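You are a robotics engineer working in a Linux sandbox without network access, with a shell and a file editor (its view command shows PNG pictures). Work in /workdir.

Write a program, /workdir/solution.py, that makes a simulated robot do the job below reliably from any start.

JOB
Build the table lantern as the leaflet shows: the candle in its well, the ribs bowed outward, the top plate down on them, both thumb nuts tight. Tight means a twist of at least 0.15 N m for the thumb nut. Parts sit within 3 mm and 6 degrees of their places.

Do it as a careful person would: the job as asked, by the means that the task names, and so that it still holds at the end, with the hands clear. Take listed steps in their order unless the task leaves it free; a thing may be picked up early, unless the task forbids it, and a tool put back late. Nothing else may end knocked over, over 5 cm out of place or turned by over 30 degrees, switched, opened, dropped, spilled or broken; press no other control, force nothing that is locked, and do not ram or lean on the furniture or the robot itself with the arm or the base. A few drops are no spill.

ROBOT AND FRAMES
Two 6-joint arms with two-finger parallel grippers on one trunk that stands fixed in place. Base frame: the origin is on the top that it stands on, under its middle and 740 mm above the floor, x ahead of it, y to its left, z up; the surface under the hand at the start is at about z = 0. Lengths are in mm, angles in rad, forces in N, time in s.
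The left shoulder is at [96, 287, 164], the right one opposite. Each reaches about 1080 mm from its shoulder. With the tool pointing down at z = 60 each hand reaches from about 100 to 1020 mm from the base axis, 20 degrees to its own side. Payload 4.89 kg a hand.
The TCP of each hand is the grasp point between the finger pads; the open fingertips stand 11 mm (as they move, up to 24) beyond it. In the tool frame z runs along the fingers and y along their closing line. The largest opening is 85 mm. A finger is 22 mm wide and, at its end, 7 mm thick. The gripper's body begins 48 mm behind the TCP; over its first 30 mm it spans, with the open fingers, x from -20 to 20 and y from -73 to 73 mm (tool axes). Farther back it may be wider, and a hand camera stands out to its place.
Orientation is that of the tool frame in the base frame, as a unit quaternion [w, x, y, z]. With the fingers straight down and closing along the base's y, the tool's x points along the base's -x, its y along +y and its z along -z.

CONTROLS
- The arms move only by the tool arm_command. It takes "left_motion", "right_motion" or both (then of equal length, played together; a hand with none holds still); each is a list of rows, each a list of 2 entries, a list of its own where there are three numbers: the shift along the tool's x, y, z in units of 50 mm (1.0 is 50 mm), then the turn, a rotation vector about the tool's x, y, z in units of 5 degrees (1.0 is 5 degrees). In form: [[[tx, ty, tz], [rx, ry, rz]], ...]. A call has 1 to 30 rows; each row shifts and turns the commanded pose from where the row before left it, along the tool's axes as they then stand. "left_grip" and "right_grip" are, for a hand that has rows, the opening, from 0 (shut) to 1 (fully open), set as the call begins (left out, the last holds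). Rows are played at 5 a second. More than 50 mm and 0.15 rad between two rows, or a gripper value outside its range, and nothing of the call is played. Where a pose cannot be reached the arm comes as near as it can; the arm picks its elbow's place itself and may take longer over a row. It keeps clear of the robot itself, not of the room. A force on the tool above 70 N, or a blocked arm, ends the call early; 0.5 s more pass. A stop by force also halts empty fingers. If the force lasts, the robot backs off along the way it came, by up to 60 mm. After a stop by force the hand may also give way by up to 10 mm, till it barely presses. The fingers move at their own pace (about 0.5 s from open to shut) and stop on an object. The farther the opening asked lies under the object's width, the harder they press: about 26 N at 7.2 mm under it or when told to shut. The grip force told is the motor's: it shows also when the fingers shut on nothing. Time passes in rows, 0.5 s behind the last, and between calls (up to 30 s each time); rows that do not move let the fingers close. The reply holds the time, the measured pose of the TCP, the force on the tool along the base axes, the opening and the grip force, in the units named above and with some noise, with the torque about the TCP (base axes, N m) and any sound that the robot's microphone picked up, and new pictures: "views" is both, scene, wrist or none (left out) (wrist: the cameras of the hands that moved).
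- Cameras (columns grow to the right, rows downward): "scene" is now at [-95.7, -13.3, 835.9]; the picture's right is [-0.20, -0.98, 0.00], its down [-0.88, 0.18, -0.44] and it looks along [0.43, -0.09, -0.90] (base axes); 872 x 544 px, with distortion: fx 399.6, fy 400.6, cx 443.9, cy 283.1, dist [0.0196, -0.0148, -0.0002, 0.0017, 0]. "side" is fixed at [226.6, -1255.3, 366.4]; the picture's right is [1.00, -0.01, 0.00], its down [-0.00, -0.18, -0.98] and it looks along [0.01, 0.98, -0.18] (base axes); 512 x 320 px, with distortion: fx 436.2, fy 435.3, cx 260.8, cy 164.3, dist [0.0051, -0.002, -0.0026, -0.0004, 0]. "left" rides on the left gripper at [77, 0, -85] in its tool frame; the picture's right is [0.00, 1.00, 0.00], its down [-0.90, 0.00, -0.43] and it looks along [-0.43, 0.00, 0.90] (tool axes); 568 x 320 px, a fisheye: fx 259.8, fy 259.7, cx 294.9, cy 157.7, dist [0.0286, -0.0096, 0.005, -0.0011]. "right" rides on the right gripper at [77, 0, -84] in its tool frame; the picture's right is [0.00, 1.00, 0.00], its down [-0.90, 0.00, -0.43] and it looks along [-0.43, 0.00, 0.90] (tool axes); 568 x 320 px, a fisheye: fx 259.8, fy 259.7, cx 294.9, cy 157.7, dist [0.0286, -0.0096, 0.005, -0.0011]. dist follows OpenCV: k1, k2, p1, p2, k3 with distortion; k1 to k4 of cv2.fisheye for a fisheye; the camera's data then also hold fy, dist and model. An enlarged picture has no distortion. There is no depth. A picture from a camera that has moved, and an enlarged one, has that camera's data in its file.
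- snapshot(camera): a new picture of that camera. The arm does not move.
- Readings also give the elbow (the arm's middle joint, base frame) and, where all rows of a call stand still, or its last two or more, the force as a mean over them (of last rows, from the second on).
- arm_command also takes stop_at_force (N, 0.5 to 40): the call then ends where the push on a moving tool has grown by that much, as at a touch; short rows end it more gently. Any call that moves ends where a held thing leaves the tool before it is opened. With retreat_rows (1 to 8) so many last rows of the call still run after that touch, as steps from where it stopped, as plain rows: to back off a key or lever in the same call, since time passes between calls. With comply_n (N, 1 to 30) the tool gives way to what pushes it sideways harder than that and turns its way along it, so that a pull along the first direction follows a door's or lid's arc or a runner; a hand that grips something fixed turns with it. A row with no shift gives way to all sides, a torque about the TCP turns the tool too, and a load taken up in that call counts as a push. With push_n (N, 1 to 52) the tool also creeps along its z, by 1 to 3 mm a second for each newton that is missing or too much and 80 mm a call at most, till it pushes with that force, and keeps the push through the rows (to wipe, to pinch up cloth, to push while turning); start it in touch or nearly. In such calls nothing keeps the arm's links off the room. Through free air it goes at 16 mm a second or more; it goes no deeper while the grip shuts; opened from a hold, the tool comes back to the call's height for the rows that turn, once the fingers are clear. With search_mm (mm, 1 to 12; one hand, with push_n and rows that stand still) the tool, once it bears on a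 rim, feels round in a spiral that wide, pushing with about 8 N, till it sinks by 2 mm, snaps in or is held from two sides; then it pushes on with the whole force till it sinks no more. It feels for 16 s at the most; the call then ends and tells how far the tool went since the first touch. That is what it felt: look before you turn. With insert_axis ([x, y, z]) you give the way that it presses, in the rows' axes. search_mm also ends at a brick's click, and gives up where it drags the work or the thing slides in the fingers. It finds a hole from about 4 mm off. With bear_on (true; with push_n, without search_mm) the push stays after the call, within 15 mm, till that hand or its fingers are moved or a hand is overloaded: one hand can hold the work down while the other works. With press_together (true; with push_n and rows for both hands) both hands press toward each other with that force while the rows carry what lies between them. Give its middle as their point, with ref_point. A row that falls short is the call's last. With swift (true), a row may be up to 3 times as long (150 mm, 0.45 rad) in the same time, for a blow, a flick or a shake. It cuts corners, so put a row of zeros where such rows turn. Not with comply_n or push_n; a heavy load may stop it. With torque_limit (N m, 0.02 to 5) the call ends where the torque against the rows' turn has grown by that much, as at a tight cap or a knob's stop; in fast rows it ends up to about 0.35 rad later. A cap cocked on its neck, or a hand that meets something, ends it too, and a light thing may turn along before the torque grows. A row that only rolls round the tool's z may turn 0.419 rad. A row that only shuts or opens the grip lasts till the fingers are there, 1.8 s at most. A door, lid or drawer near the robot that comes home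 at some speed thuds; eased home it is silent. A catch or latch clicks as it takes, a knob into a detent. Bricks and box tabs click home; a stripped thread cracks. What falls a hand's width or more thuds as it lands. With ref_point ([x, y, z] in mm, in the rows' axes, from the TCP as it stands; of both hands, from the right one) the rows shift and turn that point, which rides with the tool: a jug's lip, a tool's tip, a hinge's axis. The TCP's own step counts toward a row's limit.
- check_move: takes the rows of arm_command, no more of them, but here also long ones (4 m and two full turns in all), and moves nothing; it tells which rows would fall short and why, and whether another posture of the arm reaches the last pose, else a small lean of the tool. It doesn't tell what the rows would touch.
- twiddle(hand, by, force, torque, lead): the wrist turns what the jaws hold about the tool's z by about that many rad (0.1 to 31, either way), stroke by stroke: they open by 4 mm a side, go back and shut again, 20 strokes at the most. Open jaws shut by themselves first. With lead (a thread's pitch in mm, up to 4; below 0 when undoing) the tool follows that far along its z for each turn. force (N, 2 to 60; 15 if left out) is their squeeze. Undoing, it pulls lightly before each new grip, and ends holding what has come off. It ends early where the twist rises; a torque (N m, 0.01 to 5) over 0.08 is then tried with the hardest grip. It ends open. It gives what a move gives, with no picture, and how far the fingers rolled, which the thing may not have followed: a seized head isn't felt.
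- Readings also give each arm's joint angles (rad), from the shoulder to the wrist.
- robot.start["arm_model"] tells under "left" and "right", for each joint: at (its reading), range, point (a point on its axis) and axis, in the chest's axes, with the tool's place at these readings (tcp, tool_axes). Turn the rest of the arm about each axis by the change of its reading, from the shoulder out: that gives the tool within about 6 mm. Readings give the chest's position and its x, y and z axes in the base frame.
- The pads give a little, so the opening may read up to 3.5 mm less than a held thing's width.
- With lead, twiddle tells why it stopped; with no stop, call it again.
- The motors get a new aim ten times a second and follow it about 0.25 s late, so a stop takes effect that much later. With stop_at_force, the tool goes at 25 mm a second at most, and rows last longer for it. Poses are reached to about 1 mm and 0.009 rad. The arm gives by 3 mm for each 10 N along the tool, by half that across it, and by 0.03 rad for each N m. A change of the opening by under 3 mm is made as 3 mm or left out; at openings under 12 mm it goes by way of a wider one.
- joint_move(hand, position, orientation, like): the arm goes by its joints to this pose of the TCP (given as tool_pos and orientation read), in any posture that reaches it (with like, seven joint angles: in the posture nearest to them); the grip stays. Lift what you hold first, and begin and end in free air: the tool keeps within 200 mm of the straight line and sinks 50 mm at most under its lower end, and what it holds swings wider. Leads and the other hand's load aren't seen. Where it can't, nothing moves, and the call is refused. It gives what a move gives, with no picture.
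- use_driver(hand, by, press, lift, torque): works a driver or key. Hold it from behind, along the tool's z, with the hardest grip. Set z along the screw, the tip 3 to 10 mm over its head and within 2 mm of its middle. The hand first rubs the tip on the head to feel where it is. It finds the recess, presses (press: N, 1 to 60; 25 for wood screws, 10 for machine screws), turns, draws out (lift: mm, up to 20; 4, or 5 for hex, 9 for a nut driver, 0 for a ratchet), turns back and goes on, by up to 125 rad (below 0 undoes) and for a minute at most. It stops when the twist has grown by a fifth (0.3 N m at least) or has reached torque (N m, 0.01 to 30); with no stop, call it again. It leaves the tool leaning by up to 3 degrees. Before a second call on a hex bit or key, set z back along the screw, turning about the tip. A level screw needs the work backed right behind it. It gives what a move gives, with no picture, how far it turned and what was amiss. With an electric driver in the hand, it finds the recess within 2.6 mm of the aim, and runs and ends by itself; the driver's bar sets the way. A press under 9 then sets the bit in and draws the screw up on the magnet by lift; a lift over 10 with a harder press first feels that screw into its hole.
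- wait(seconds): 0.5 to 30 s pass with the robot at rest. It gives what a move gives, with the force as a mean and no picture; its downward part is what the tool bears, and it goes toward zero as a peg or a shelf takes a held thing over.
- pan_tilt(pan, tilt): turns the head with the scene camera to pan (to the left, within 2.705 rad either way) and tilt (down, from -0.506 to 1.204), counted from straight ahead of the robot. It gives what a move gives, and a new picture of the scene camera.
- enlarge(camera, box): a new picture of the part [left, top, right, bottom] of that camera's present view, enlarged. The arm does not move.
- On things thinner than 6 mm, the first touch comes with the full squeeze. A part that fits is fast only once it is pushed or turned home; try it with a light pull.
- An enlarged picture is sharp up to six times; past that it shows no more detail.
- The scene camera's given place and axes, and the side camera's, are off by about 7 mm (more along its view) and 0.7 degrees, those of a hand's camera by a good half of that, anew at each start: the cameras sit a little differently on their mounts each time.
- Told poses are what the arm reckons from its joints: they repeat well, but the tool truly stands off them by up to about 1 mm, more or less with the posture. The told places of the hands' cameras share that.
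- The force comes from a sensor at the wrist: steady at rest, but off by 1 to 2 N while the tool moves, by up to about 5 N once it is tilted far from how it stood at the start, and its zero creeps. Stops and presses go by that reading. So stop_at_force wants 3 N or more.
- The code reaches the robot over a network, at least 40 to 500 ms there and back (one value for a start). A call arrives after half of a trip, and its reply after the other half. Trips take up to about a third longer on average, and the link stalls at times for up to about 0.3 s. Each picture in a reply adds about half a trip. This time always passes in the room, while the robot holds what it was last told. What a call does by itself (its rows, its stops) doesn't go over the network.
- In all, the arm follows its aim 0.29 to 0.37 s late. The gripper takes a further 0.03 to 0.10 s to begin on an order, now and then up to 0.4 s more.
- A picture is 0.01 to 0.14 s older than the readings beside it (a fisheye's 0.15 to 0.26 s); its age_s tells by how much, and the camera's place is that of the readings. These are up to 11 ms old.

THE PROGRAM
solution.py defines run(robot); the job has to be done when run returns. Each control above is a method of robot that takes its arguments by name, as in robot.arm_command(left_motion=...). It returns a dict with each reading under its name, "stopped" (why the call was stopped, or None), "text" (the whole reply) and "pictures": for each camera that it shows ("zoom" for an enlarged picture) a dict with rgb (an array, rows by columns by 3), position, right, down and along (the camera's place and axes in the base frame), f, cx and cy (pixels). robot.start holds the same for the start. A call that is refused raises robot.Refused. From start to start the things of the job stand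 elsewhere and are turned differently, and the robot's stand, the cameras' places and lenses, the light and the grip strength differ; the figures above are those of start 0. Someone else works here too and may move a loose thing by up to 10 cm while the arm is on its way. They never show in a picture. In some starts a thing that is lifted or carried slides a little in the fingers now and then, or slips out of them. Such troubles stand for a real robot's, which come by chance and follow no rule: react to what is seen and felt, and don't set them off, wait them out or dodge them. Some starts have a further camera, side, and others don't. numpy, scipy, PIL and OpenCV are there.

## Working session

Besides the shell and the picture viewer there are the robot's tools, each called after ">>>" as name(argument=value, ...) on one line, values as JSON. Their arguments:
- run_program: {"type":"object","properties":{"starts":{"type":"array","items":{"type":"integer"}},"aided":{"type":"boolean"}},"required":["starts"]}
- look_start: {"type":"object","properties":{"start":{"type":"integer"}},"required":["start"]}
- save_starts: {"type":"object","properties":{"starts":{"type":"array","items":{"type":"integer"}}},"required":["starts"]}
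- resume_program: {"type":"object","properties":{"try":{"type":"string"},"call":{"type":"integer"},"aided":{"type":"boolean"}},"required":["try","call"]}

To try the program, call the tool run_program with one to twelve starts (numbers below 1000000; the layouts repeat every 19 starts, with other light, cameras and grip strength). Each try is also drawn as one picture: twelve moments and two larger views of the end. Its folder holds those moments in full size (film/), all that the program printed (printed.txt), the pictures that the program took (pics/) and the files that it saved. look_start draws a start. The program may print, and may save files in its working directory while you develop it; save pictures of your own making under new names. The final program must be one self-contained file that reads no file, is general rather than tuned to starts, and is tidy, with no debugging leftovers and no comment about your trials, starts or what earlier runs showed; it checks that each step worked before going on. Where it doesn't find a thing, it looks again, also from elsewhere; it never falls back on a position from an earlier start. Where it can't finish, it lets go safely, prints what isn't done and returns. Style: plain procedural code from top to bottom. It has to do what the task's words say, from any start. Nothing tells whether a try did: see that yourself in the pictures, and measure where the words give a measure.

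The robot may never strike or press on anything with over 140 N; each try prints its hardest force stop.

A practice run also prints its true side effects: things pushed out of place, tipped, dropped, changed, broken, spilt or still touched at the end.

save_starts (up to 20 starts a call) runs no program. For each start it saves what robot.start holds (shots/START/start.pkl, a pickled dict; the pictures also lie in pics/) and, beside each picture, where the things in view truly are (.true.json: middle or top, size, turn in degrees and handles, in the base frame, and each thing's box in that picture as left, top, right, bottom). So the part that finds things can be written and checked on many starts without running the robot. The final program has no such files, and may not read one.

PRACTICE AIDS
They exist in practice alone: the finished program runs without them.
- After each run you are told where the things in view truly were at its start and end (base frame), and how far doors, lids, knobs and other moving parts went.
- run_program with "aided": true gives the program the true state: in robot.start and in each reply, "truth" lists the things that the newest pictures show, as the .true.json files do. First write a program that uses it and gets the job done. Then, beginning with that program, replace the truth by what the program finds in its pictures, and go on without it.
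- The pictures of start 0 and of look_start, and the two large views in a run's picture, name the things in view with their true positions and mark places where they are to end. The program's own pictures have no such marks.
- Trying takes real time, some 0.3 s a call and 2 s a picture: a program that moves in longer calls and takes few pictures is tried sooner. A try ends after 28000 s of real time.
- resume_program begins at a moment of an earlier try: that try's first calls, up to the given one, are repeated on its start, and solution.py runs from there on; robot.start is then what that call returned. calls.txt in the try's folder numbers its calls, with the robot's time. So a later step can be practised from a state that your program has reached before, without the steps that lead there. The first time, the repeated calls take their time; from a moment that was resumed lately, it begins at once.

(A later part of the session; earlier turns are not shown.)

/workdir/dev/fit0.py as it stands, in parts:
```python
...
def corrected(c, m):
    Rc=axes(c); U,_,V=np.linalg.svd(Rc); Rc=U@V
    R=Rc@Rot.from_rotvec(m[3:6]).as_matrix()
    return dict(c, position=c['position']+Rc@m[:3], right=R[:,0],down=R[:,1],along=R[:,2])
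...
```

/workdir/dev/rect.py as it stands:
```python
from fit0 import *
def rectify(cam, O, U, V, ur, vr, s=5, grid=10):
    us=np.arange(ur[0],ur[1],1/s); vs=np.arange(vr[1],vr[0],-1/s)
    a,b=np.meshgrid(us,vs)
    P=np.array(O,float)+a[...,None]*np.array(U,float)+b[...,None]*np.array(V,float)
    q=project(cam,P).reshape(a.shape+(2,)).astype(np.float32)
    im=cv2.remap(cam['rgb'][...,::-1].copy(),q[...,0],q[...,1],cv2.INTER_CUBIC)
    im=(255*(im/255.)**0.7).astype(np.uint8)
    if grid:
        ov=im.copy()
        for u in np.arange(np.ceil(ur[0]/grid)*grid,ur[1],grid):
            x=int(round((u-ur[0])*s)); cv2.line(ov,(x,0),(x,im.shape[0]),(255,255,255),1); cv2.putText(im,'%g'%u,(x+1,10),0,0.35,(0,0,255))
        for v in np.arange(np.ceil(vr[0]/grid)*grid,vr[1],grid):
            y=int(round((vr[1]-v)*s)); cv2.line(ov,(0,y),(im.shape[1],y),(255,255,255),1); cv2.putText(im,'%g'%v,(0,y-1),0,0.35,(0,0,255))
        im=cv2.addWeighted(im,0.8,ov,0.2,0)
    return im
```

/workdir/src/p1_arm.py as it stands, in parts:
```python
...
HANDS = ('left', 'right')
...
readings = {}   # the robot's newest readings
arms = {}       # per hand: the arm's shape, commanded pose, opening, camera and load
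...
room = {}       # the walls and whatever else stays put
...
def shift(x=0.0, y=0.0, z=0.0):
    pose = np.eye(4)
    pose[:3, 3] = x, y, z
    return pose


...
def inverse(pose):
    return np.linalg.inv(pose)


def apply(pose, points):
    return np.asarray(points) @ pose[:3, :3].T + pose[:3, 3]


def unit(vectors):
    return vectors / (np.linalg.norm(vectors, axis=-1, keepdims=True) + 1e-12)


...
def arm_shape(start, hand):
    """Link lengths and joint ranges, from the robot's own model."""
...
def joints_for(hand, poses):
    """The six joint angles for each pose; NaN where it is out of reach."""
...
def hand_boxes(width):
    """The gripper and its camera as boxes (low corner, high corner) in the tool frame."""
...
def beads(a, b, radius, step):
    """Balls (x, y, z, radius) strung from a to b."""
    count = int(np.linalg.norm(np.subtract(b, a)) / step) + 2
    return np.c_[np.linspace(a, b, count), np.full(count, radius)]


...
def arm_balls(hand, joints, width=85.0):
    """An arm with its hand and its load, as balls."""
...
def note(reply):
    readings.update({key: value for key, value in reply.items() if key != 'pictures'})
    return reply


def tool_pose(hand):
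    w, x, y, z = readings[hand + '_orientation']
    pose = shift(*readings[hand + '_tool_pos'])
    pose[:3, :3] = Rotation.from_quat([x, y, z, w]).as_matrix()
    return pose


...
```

View /workdir/tmp/a.png

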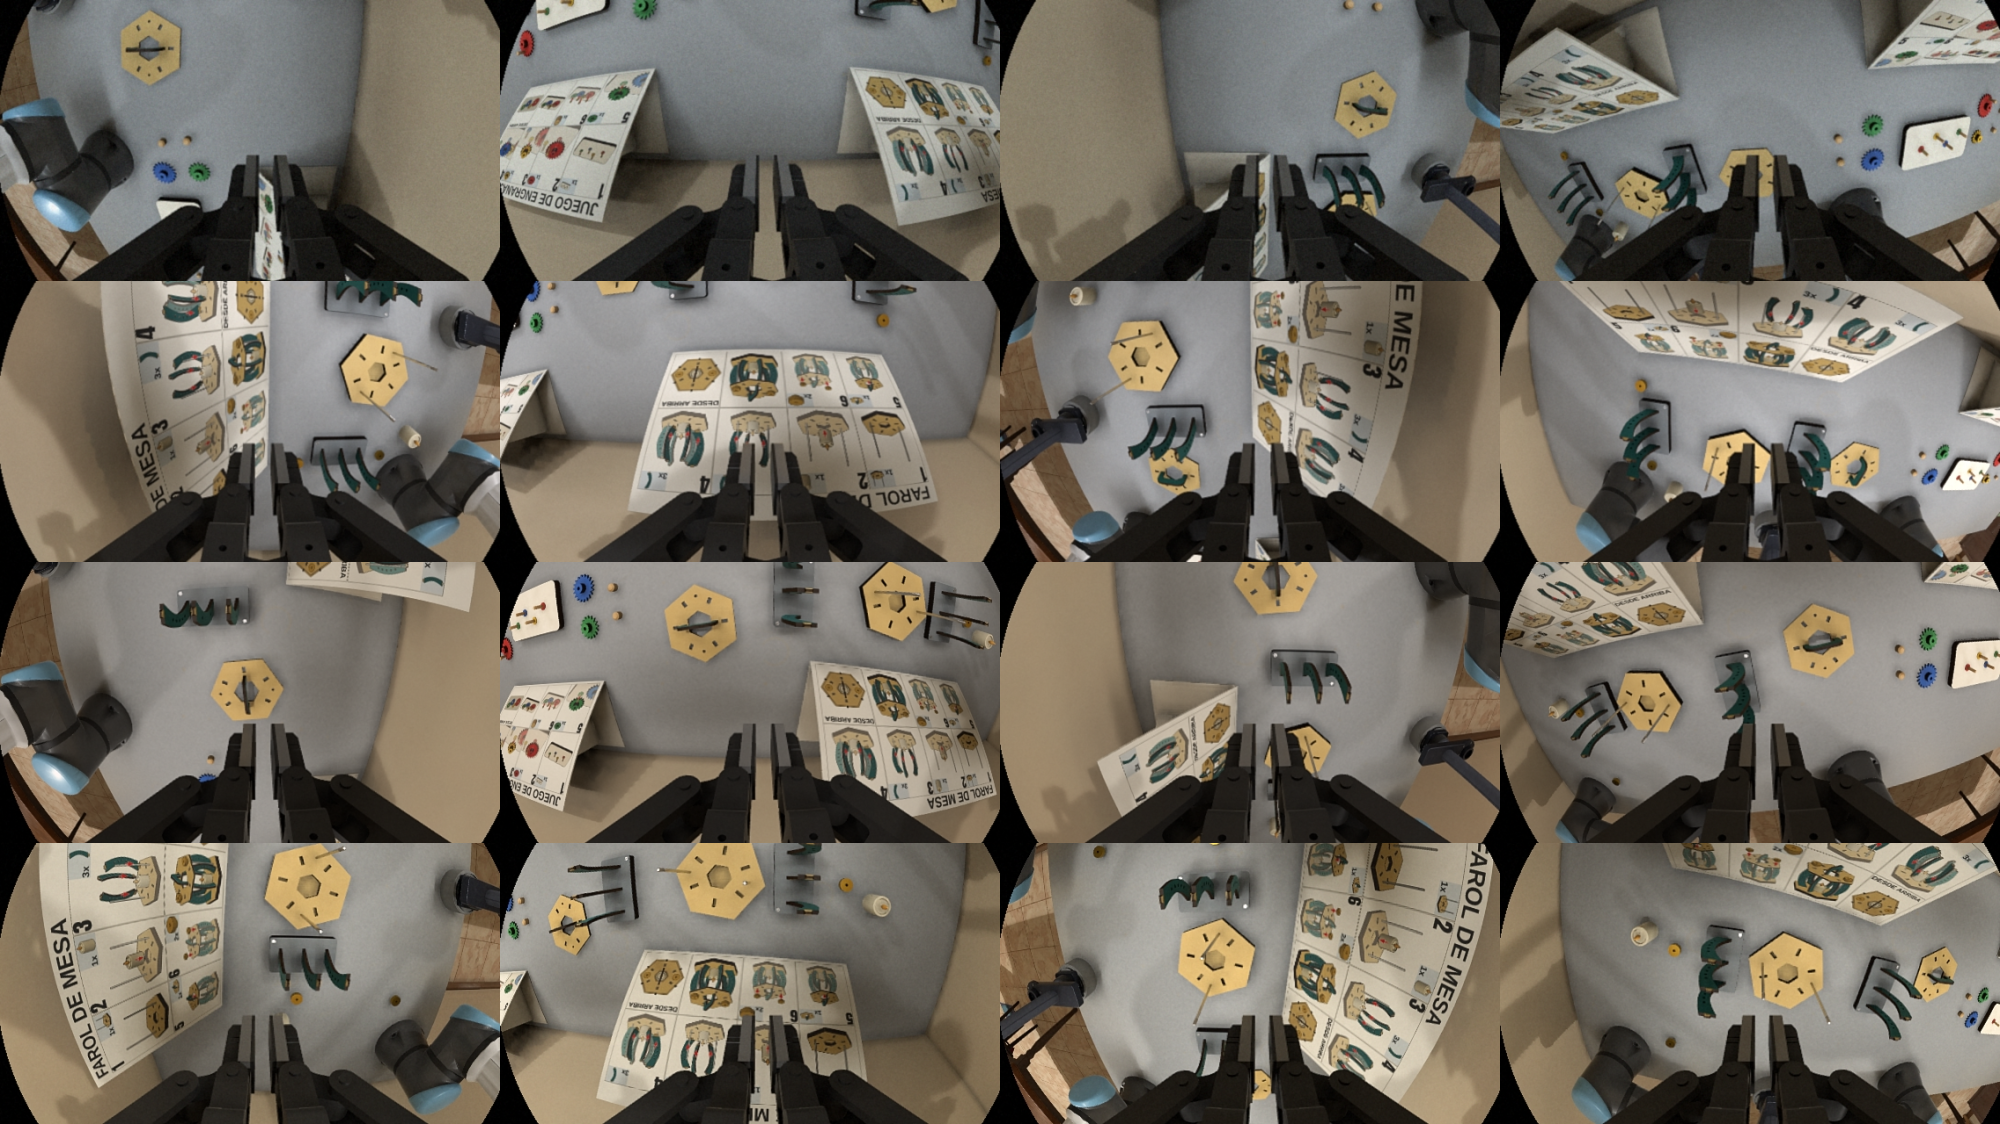

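```bash
cd /workdir; cat > src/p3_see.py <<'E'
# ---------------------------------------------------------------- pictures

def as_view(picture, hand):
    """A hand camera's picture, with all that is needed to read it later."""
    told = shift(*picture['position'])
    told[:3, :3] = Rotation.from_matrix(np.c_[picture['right'], picture['down'], picture['along']]).as_matrix()
    bodies = [arm_balls(side, joints_for(side, arms[side]['aim']), arms[side]['width']) for side in HANDS]
    bodies = np.vstack(bodies + [room['fixed']['mast']])
    bodies = bodies[np.linalg.norm(bodies[:, :3] - told[:3, 3], axis=1) > bodies[:, 3] + 150]
    return dict(picture, hand=hand, told=told, tool=tool_pose(hand), width=arms[hand]['width'], bodies=bodies)


def eye_of(view):
    return view['told'] @ arms[view['hand']]['mount']


def project(view, points, eye=None):
    """Pixel positions of points; far outside the picture for those behind the camera."""
    local = apply(inverse(eye_of(view) if eye is None else eye), points)
    flat = local[..., :2] / np.maximum(local[..., 2:], 1e-3)
    if view.get('model') == 'fisheye':
        radius = np.linalg.norm(flat, axis=-1, keepdims=True) + 1e-9
        angle = np.arctan(radius)
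        flat = flat / radius * angle * np.polyval([*view['dist'][::-1], 1], angle**2)
        flat[angle[..., 0] > 1.03] = 1e3
    return flat * [view['f'], view.get('fy', view['f'])] + [view['cx'], view['cy']]


def in_picture(view, pixels, margin=2):
    return ((pixels > margin) & (pixels < np.array(view['rgb'].shape[1::-1]) - 1 - margin)).all(-1)


def hidden(view, points, balls, margin):
    """Which points lie behind the hand's own fingers or behind the balls."""
    eye = eye_of(view)[:3, 3]
    length = np.linalg.norm(points - eye, axis=1)
    along = unit(points - eye) @ (balls[:, :3] - eye).T
    miss = ((balls[:, :3] - eye)**2).sum(1) - along**2
    covered = ((miss < (balls[:, 3] + margin)**2) & (along > 0) & (along < length[:, None] - balls[:, 3])).any(1)
    local = inverse(view['tool'])
    origin = apply(local, eye)
    way = apply(local, points) - origin + 1e-9
    boxes = hand_boxes(view['width'])[:-2] + [[-margin] * 3, [margin] * 3]
    crossings = (boxes[:, :, None] - origin) / way
    enter, leave = crossings.min(1).max(2), crossings.max(1).min(2)
    return covered | ((enter < leave) & (enter < 1) & (leave > 0)).any(0)


def sample(image, pixels):
    pixels = np.clip(pixels, -10, 3000).astype(np.float32)
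    return cv2.remap(image, pixels[..., 0], pixels[..., 1], cv2.INTER_LINEAR, borderMode=cv2.BORDER_REPLICATE)


def table_colour(views):
    """The colour that the bare table has in these pictures."""
    grid = np.mgrid[60:460:10, -450:450:10, 0:1].reshape(3, -1).T
    colours = []
    for view in views:
        pixels = project(view, grid)
        colours.append(sample(view['rgb'], pixels[None])[0][in_picture(view, pixels) & ~hidden(view, grid, view['bodies'], 5)])
    return np.median(np.vstack(colours), axis=0)


def ramp(values, low, high):
    return np.clip((values - low) / (high - low), 0, 1)


def colour_class(view, name):
    """How well each pixel fits the colour of this name, from 0 to 1."""
    if 'tones' not in view:
        rgb = cv2.GaussianBlur(view['rgb'].astype(np.float32), (0, 0), 0.6) / arms[view['hand']]['grey'].astype(np.float32)
        red, green, blue = rgb.transpose(2, 0, 1)
        view['tones'] = (rgb.max(2), (red - blue) / (red + blue + 0.05), (green - red) / (green + red + 0.05))
    light, warm, teal = view['tones']
    return {
        'table': lambda: ramp(abs(warm), 0.075, 0.045) * ramp(abs(teal), 0.06, 0.035) * ramp(light, 0.3, 0.4) * ramp(light, 1.45, 1.3),
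        'wood': lambda: ramp(warm, 0.17, 0.25) * ramp(light, 0.6, 0.85),
        'brass': lambda: ramp(warm, 0.3, 0.45) * ramp(light, 0.2, 0.35),
        'wax': lambda: ramp(warm, 0.05, 0.09) * ramp(warm, 0.32, 0.24) * ramp(light, 0.6, 0.9),
        'teal': lambda: ramp(teal, 0.08, 0.2),
        'rib': lambda: np.maximum(ramp(teal, 0.08, 0.2), ramp(light, 0.55, 0.38)),
    }[name]()


def ground(area, cell, z):
    """A level grid over area = (x low, x high, y low, y high); rows run along x."""
    x, y = np.meshgrid(np.arange(area[0], area[1], cell), np.arange(area[2], area[3], cell), indexing='ij')
    return np.dstack([x, y, np.full(x.shape, z)]).astype(float)


def from_above(views, name, area, cell, z):
    """Each view's colour class laid on the level z, and the weight that it deserves there."""
    fine, coarse = ground(area, cell, z), ground(area, 12, z)
    balls = np.vstack([np.zeros((0, 4))] + [balls[::2] + [0, 0, 0, 12] for key, balls in room['fixed'].items() if key.startswith('leaflet')])
    maps, weights = [], []
    for view in views:
        pixels = project(view, fine)
        covered = hidden(view, coarse.reshape(-1, 3), np.vstack([view['bodies'], balls]), 4).reshape(coarse.shape[:2])
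        covered = sample(covered.astype(np.float32), (fine[..., 1::-1] - coarse[0, 0, 1::-1]) / 12)
        steep = unit(eye_of(view)[:3, 3] - fine)[..., 2]
        maps.append(sample(colour_class(view, name), pixels))
        weights.append(in_picture(view, pixels) * (covered < 0.3) * np.maximum(steep, 0)**3)
    return np.array(maps), np.array(weights, np.float32)


def consensus(views, name, area, cell, z):
    """From -1 (all views say no) over 0 (unseen) to 1 (all views say yes)."""
    maps, weights = from_above(views, name, area, cell, z)
    return ((2 * maps - 1) * weights).sum(0) / (weights.sum(0) + 0.01)


E
cat > dev/t_maps.py <<'E'
import sys, pickle, json, glob, time
exec(''.join(open(f).read() for f in sorted(glob.glob('/workdir/src/p[123]*.py'))))
def load(n, run='010'):
    st = pickle.load(open(f'/workdir/shots/{n % 19}/start.pkl', 'rb')); note(st)
    for hand in HANDS:
        arms[hand] = arm_shape(st, hand); arms[hand].update(aim=tool_pose(hand), width=8.5, load=None, mount=np.eye(4))
    room['fixed'] = {'mast': np.vstack([beads([-10, 0, 0], [-10, 0, 70], 75, 30), beads([-20, 0, 70], [-110, 0, 840], 45, 30)])}
    views = []
    for l in pickle.load(open(f'/workdir/runs/{run}_start{n}/log.pkl', 'rb')):
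        readings.update(l['r'])
        for hand in HANDS: arms[hand]['aim'] = tool_pose(hand)
        views.append(as_view(l['cam'], l['hand']))
    for hand in HANDS: arms[hand]['grey'] = table_colour([v for v in views if v['hand'] == hand])
    return views
def truth(n):
    T = {}
    for f in sorted(glob.glob(f'/workdir/shots/{n % 19}/pics/*.true.json')):
        for t in json.load(open(f))['things']: T[(t['name'], tuple(t['centre']))] = t
    return list(T.values())
if __name__ == '__main__':
    rows = []
    for n in map(int, sys.argv[1:]):
        V = load(n); area = (0, 800, -650, 800); t = time.time()
        print(n, arms['left']['grey'], arms['right']['grey'])
        m, w = from_above(V, 'table', area, 4, 0)
        ims = [(m * (w > 0.05)).max(0)] + [consensus(V, k, area, 4, z) / 2 + .5 for k, z in (('wood', 12), ('brass', 12), ('wax', 45), ('rib', 125))]
        print(time.time() - t)
        rows.append(np.hstack([np.pad(i[::-1, ::-1], 2, constant_values=1) for i in ims]))
    cv2.imwrite('/workdir/tmp/a.png', (np.vstack(rows) * 255).astype(np.uint8))
E
python3 dev/t_maps.py 1 2 4 12 14 18
```

```text
1 [148. 155. 154.] [139. 144. 141.]
1.172865390777588
2 [134. 138. 133.] [135. 136. 131.]
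1.1539595127105713
4 [169. 174. 171.] [155. 160. 160.]
1.2038848400115967
12 [149. 145. 127.] [139. 135. 124.]
1.25860595703125
14 [152. 151. 148.] [126. 131. 132.]
1.1805236339569092
18 [151. 156. 151.] [148. 151. 145.]
1.242833137512207
```

View /workdir/tmp/a.png

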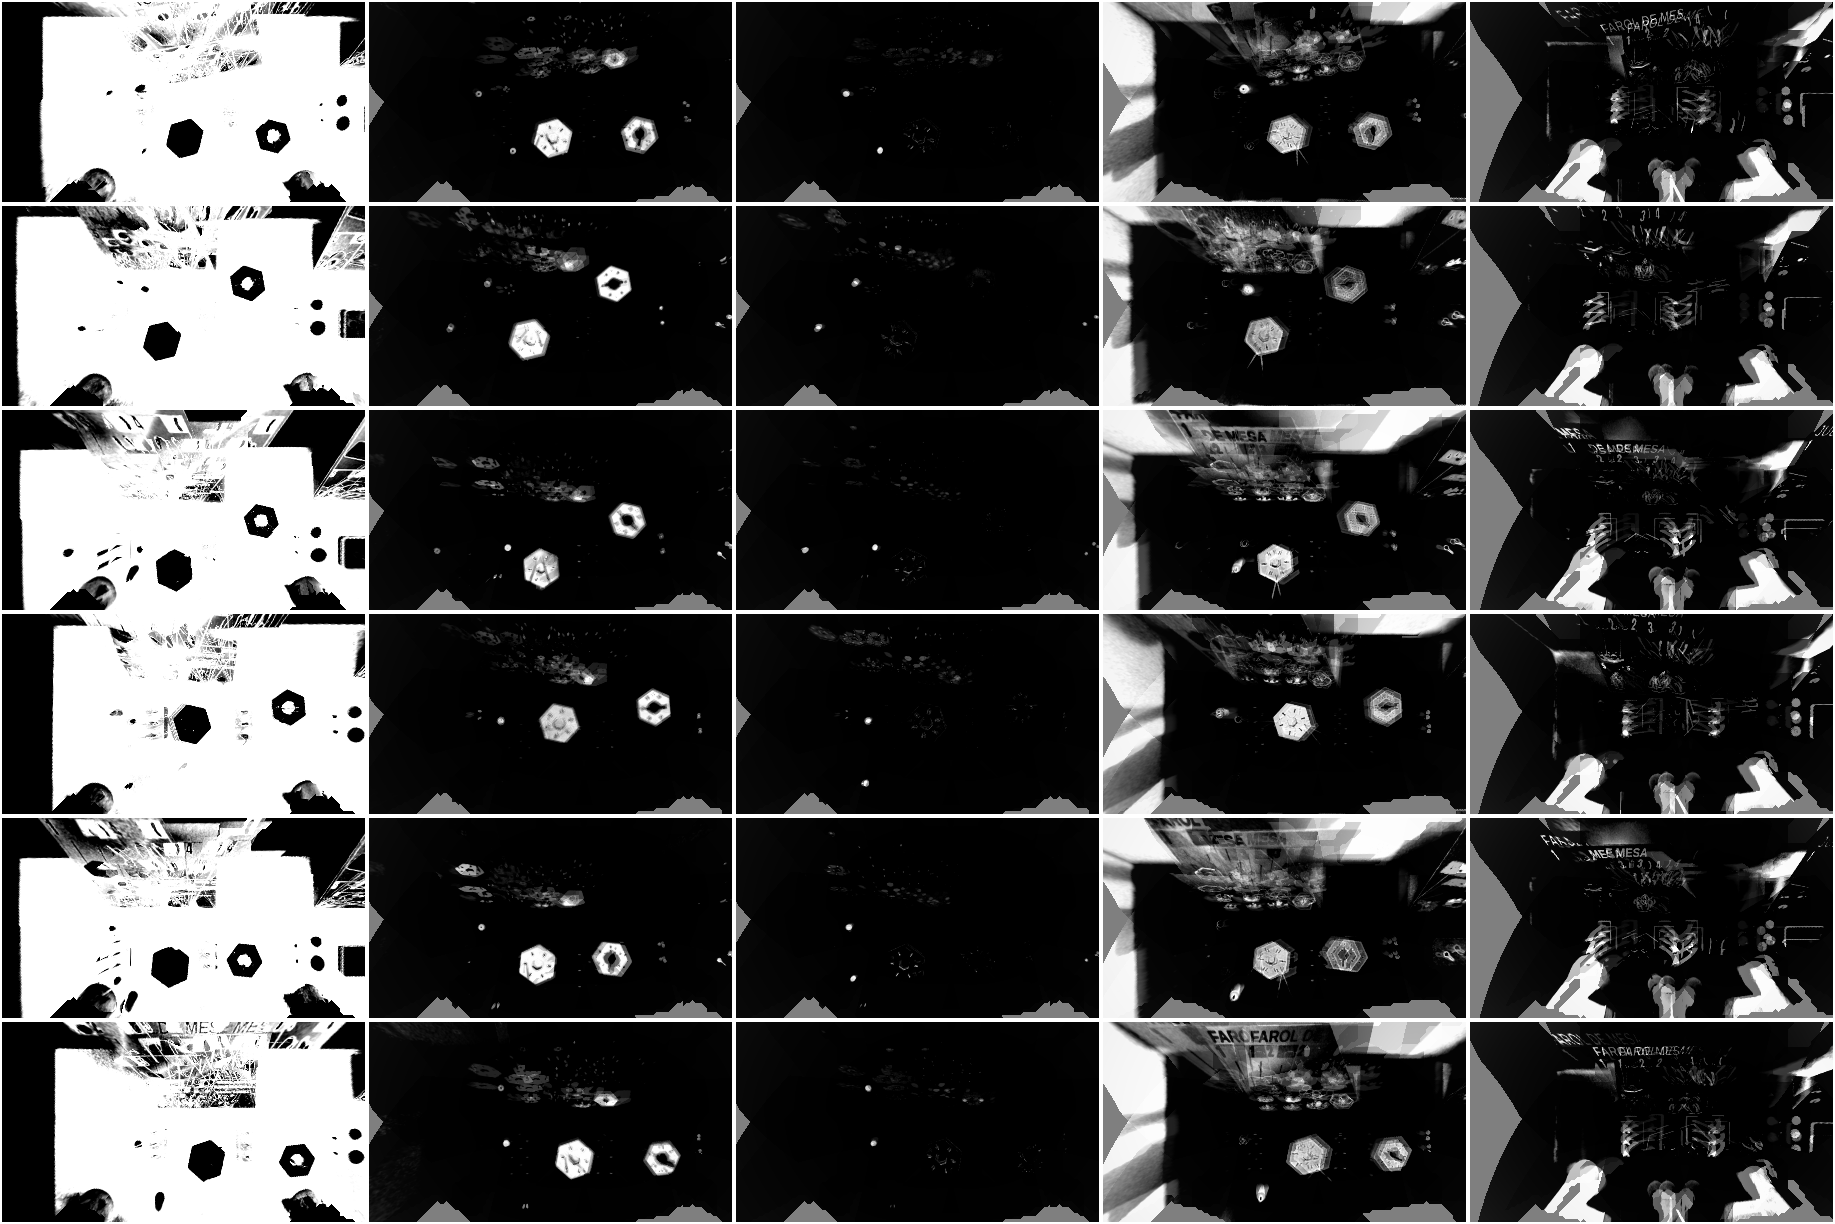

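```bash
cd /workdir; python3 - <<'E'
s=open('src/p3_see.py').read()
s=s.replace("""        'table': lambda: ramp(abs(warm), 0.075, 0.045) * ramp(abs(teal), 0.06, 0.035) * ramp(light, 0.3, 0.4) * ramp(light, 1.45, 1.3),
        'wood': lambda: ramp(warm, 0.17, 0.25) * ramp(light, 0.6, 0.85),""","""        'table': lambda: cv2.erode(ramp(abs(warm), 0.07, 0.04) * ramp(light, 0.3, 0.4) * ramp(light, 1.35, 1.2)
                                   * ramp(cv2.morphologyEx(light, cv2.MORPH_GRADIENT, np.ones((3, 3))), 0.14, 0.08), np.ones((5, 5))),
        'wood': lambda: ramp(warm, 0.12, 0.2) * ramp(light, 0.6, 0.85),""")
open('src/p3_see.py','w').write(s)
s=open('dev/t_maps.py').read()
s=s.replace("(('wood', 12), ('brass', 12), ('wax', 45), ('rib', 125))","(('table', 0), ('teal', 130), ('teal', 80))")
open('dev/t_maps.py','w').write(s)
E
python3 dev/t_maps.py 1 2 4 12 14 18
```

```text
1 [148. 155. 154.] [139. 144. 141.]
1.0383129119873047
2 [134. 138. 133.] [135. 136. 131.]
0.9991731643676758
4 [169. 174. 171.] [155. 160. 160.]
0.907132625579834
12 [149. 145. 127.] [139. 135. 124.]
0.9398932456970215
14 [152. 151. 148.] [126. 131. 132.]
0.9674394130706787
18 [151. 156. 151.] [148. 151. 145.]
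1.031994104385376
```

View /workdir/tmp/a.png

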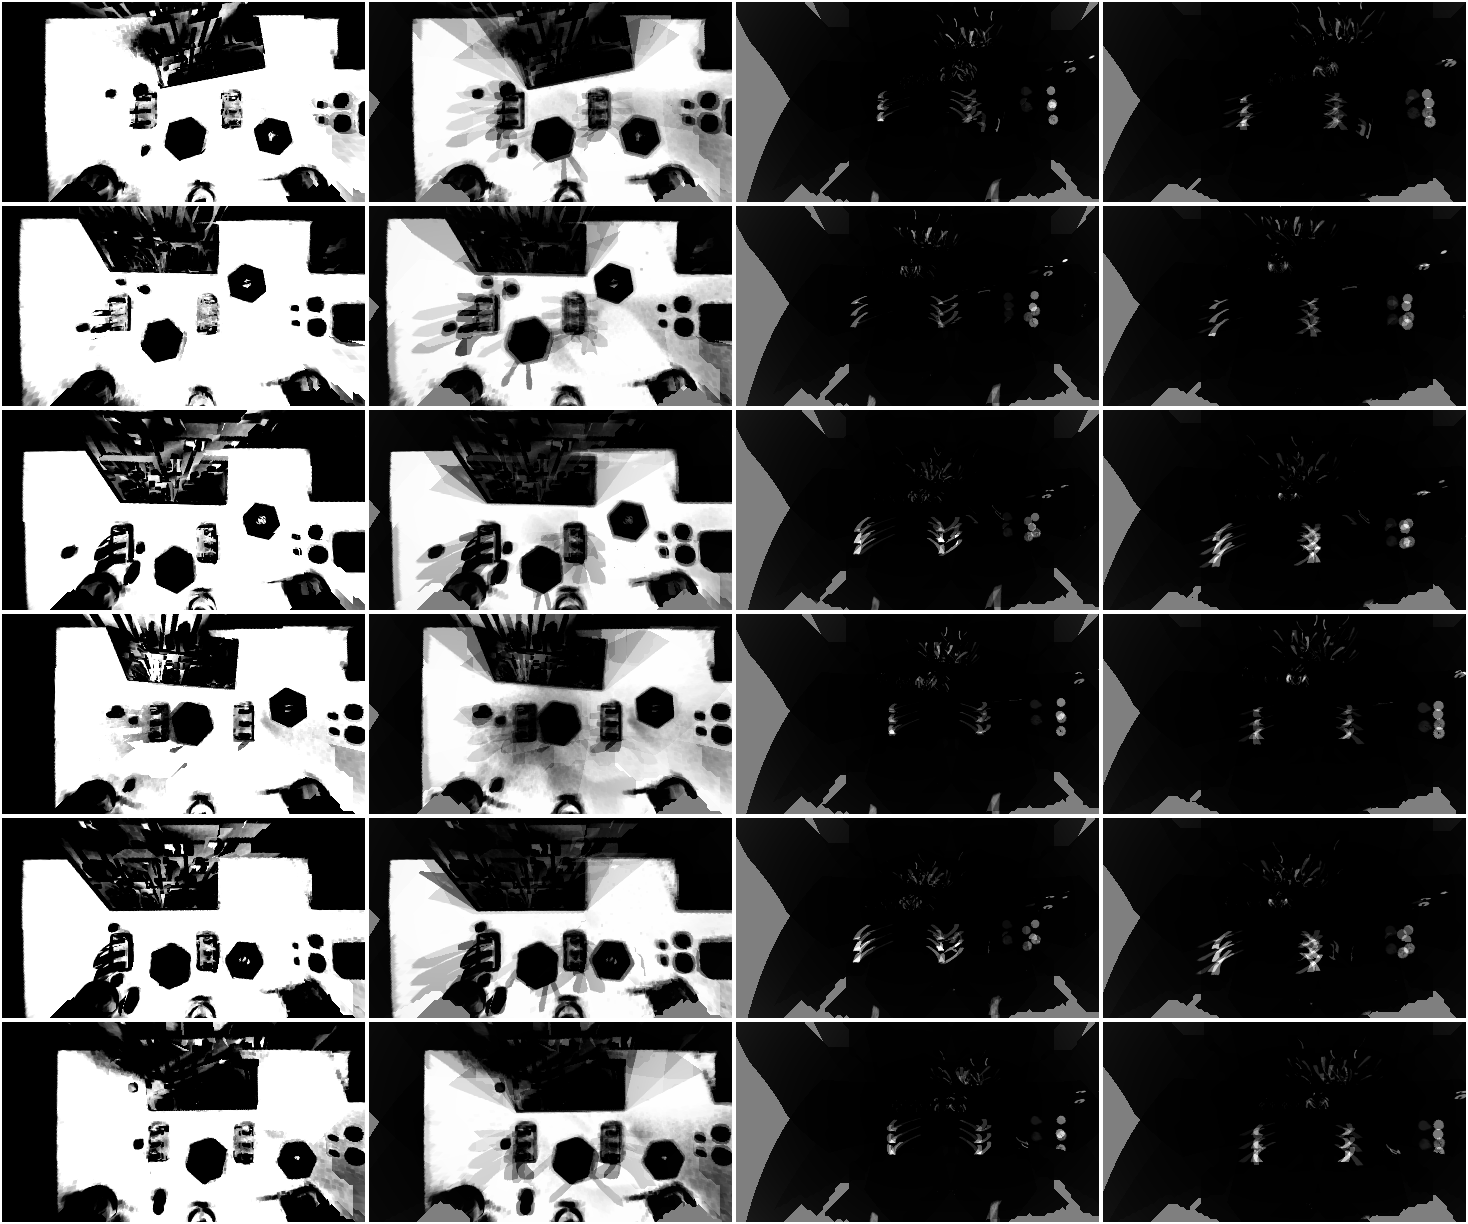

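```bash
cd /workdir; cat > dev/geo3.py <<'E'
from rect import *
L=pickle.load(open('runs/009_start0/log.pkl','rb'))
x=pickle.load(open('tmp/fit0.pkl','rb'))
ims=[]
for i in (1,3):
    c=corrected(L[i]['cam'],x[:6])
    ims.append(rectify(c,[170,161,15],[1,0,0],[0,1,0],(-20,20),(-25,15),s=12,grid=5))
c=corrected(L[3]['cam'],x[:6]); d=np.array([170,161,0])-c['position']; d[2]=0; d/=np.linalg.norm(d); print(c['position'])
ims.append(rectify(c,np.array([170,161,0])-d*13,np.cross(d,[0,0,1]),[0,0,1],(-20,20),(-10,30),s=12,grid=5))
top=np.hstack(ims); ims=[]
for i in (11,13):
    c=L[i]['cam']; print(c['position'])
    ims.append(rectify(c,[393,296,50],[1,0,0],[0,1,0],(-30,30),(-30,30),s=8,grid=5))
c=L[13]['cam']; d=np.array([393,296,0])-c['position']; d[2]=0; d/=np.linalg.norm(d)
ims.append(rectify(c,np.array([393,296,0]),np.cross(d,[0,0,1]),[0,0,1],(-30,30),(20,80),s=8,grid=5))
cv2.imwrite('tmp/a.png',np.vstack([top,np.hstack(ims)]))
E
python3 dev/geo3.py
```

```text
[271.79  -17.218 231.931]
[424.1 379.7 224.1]
[448.2 447.9 168.4]
```

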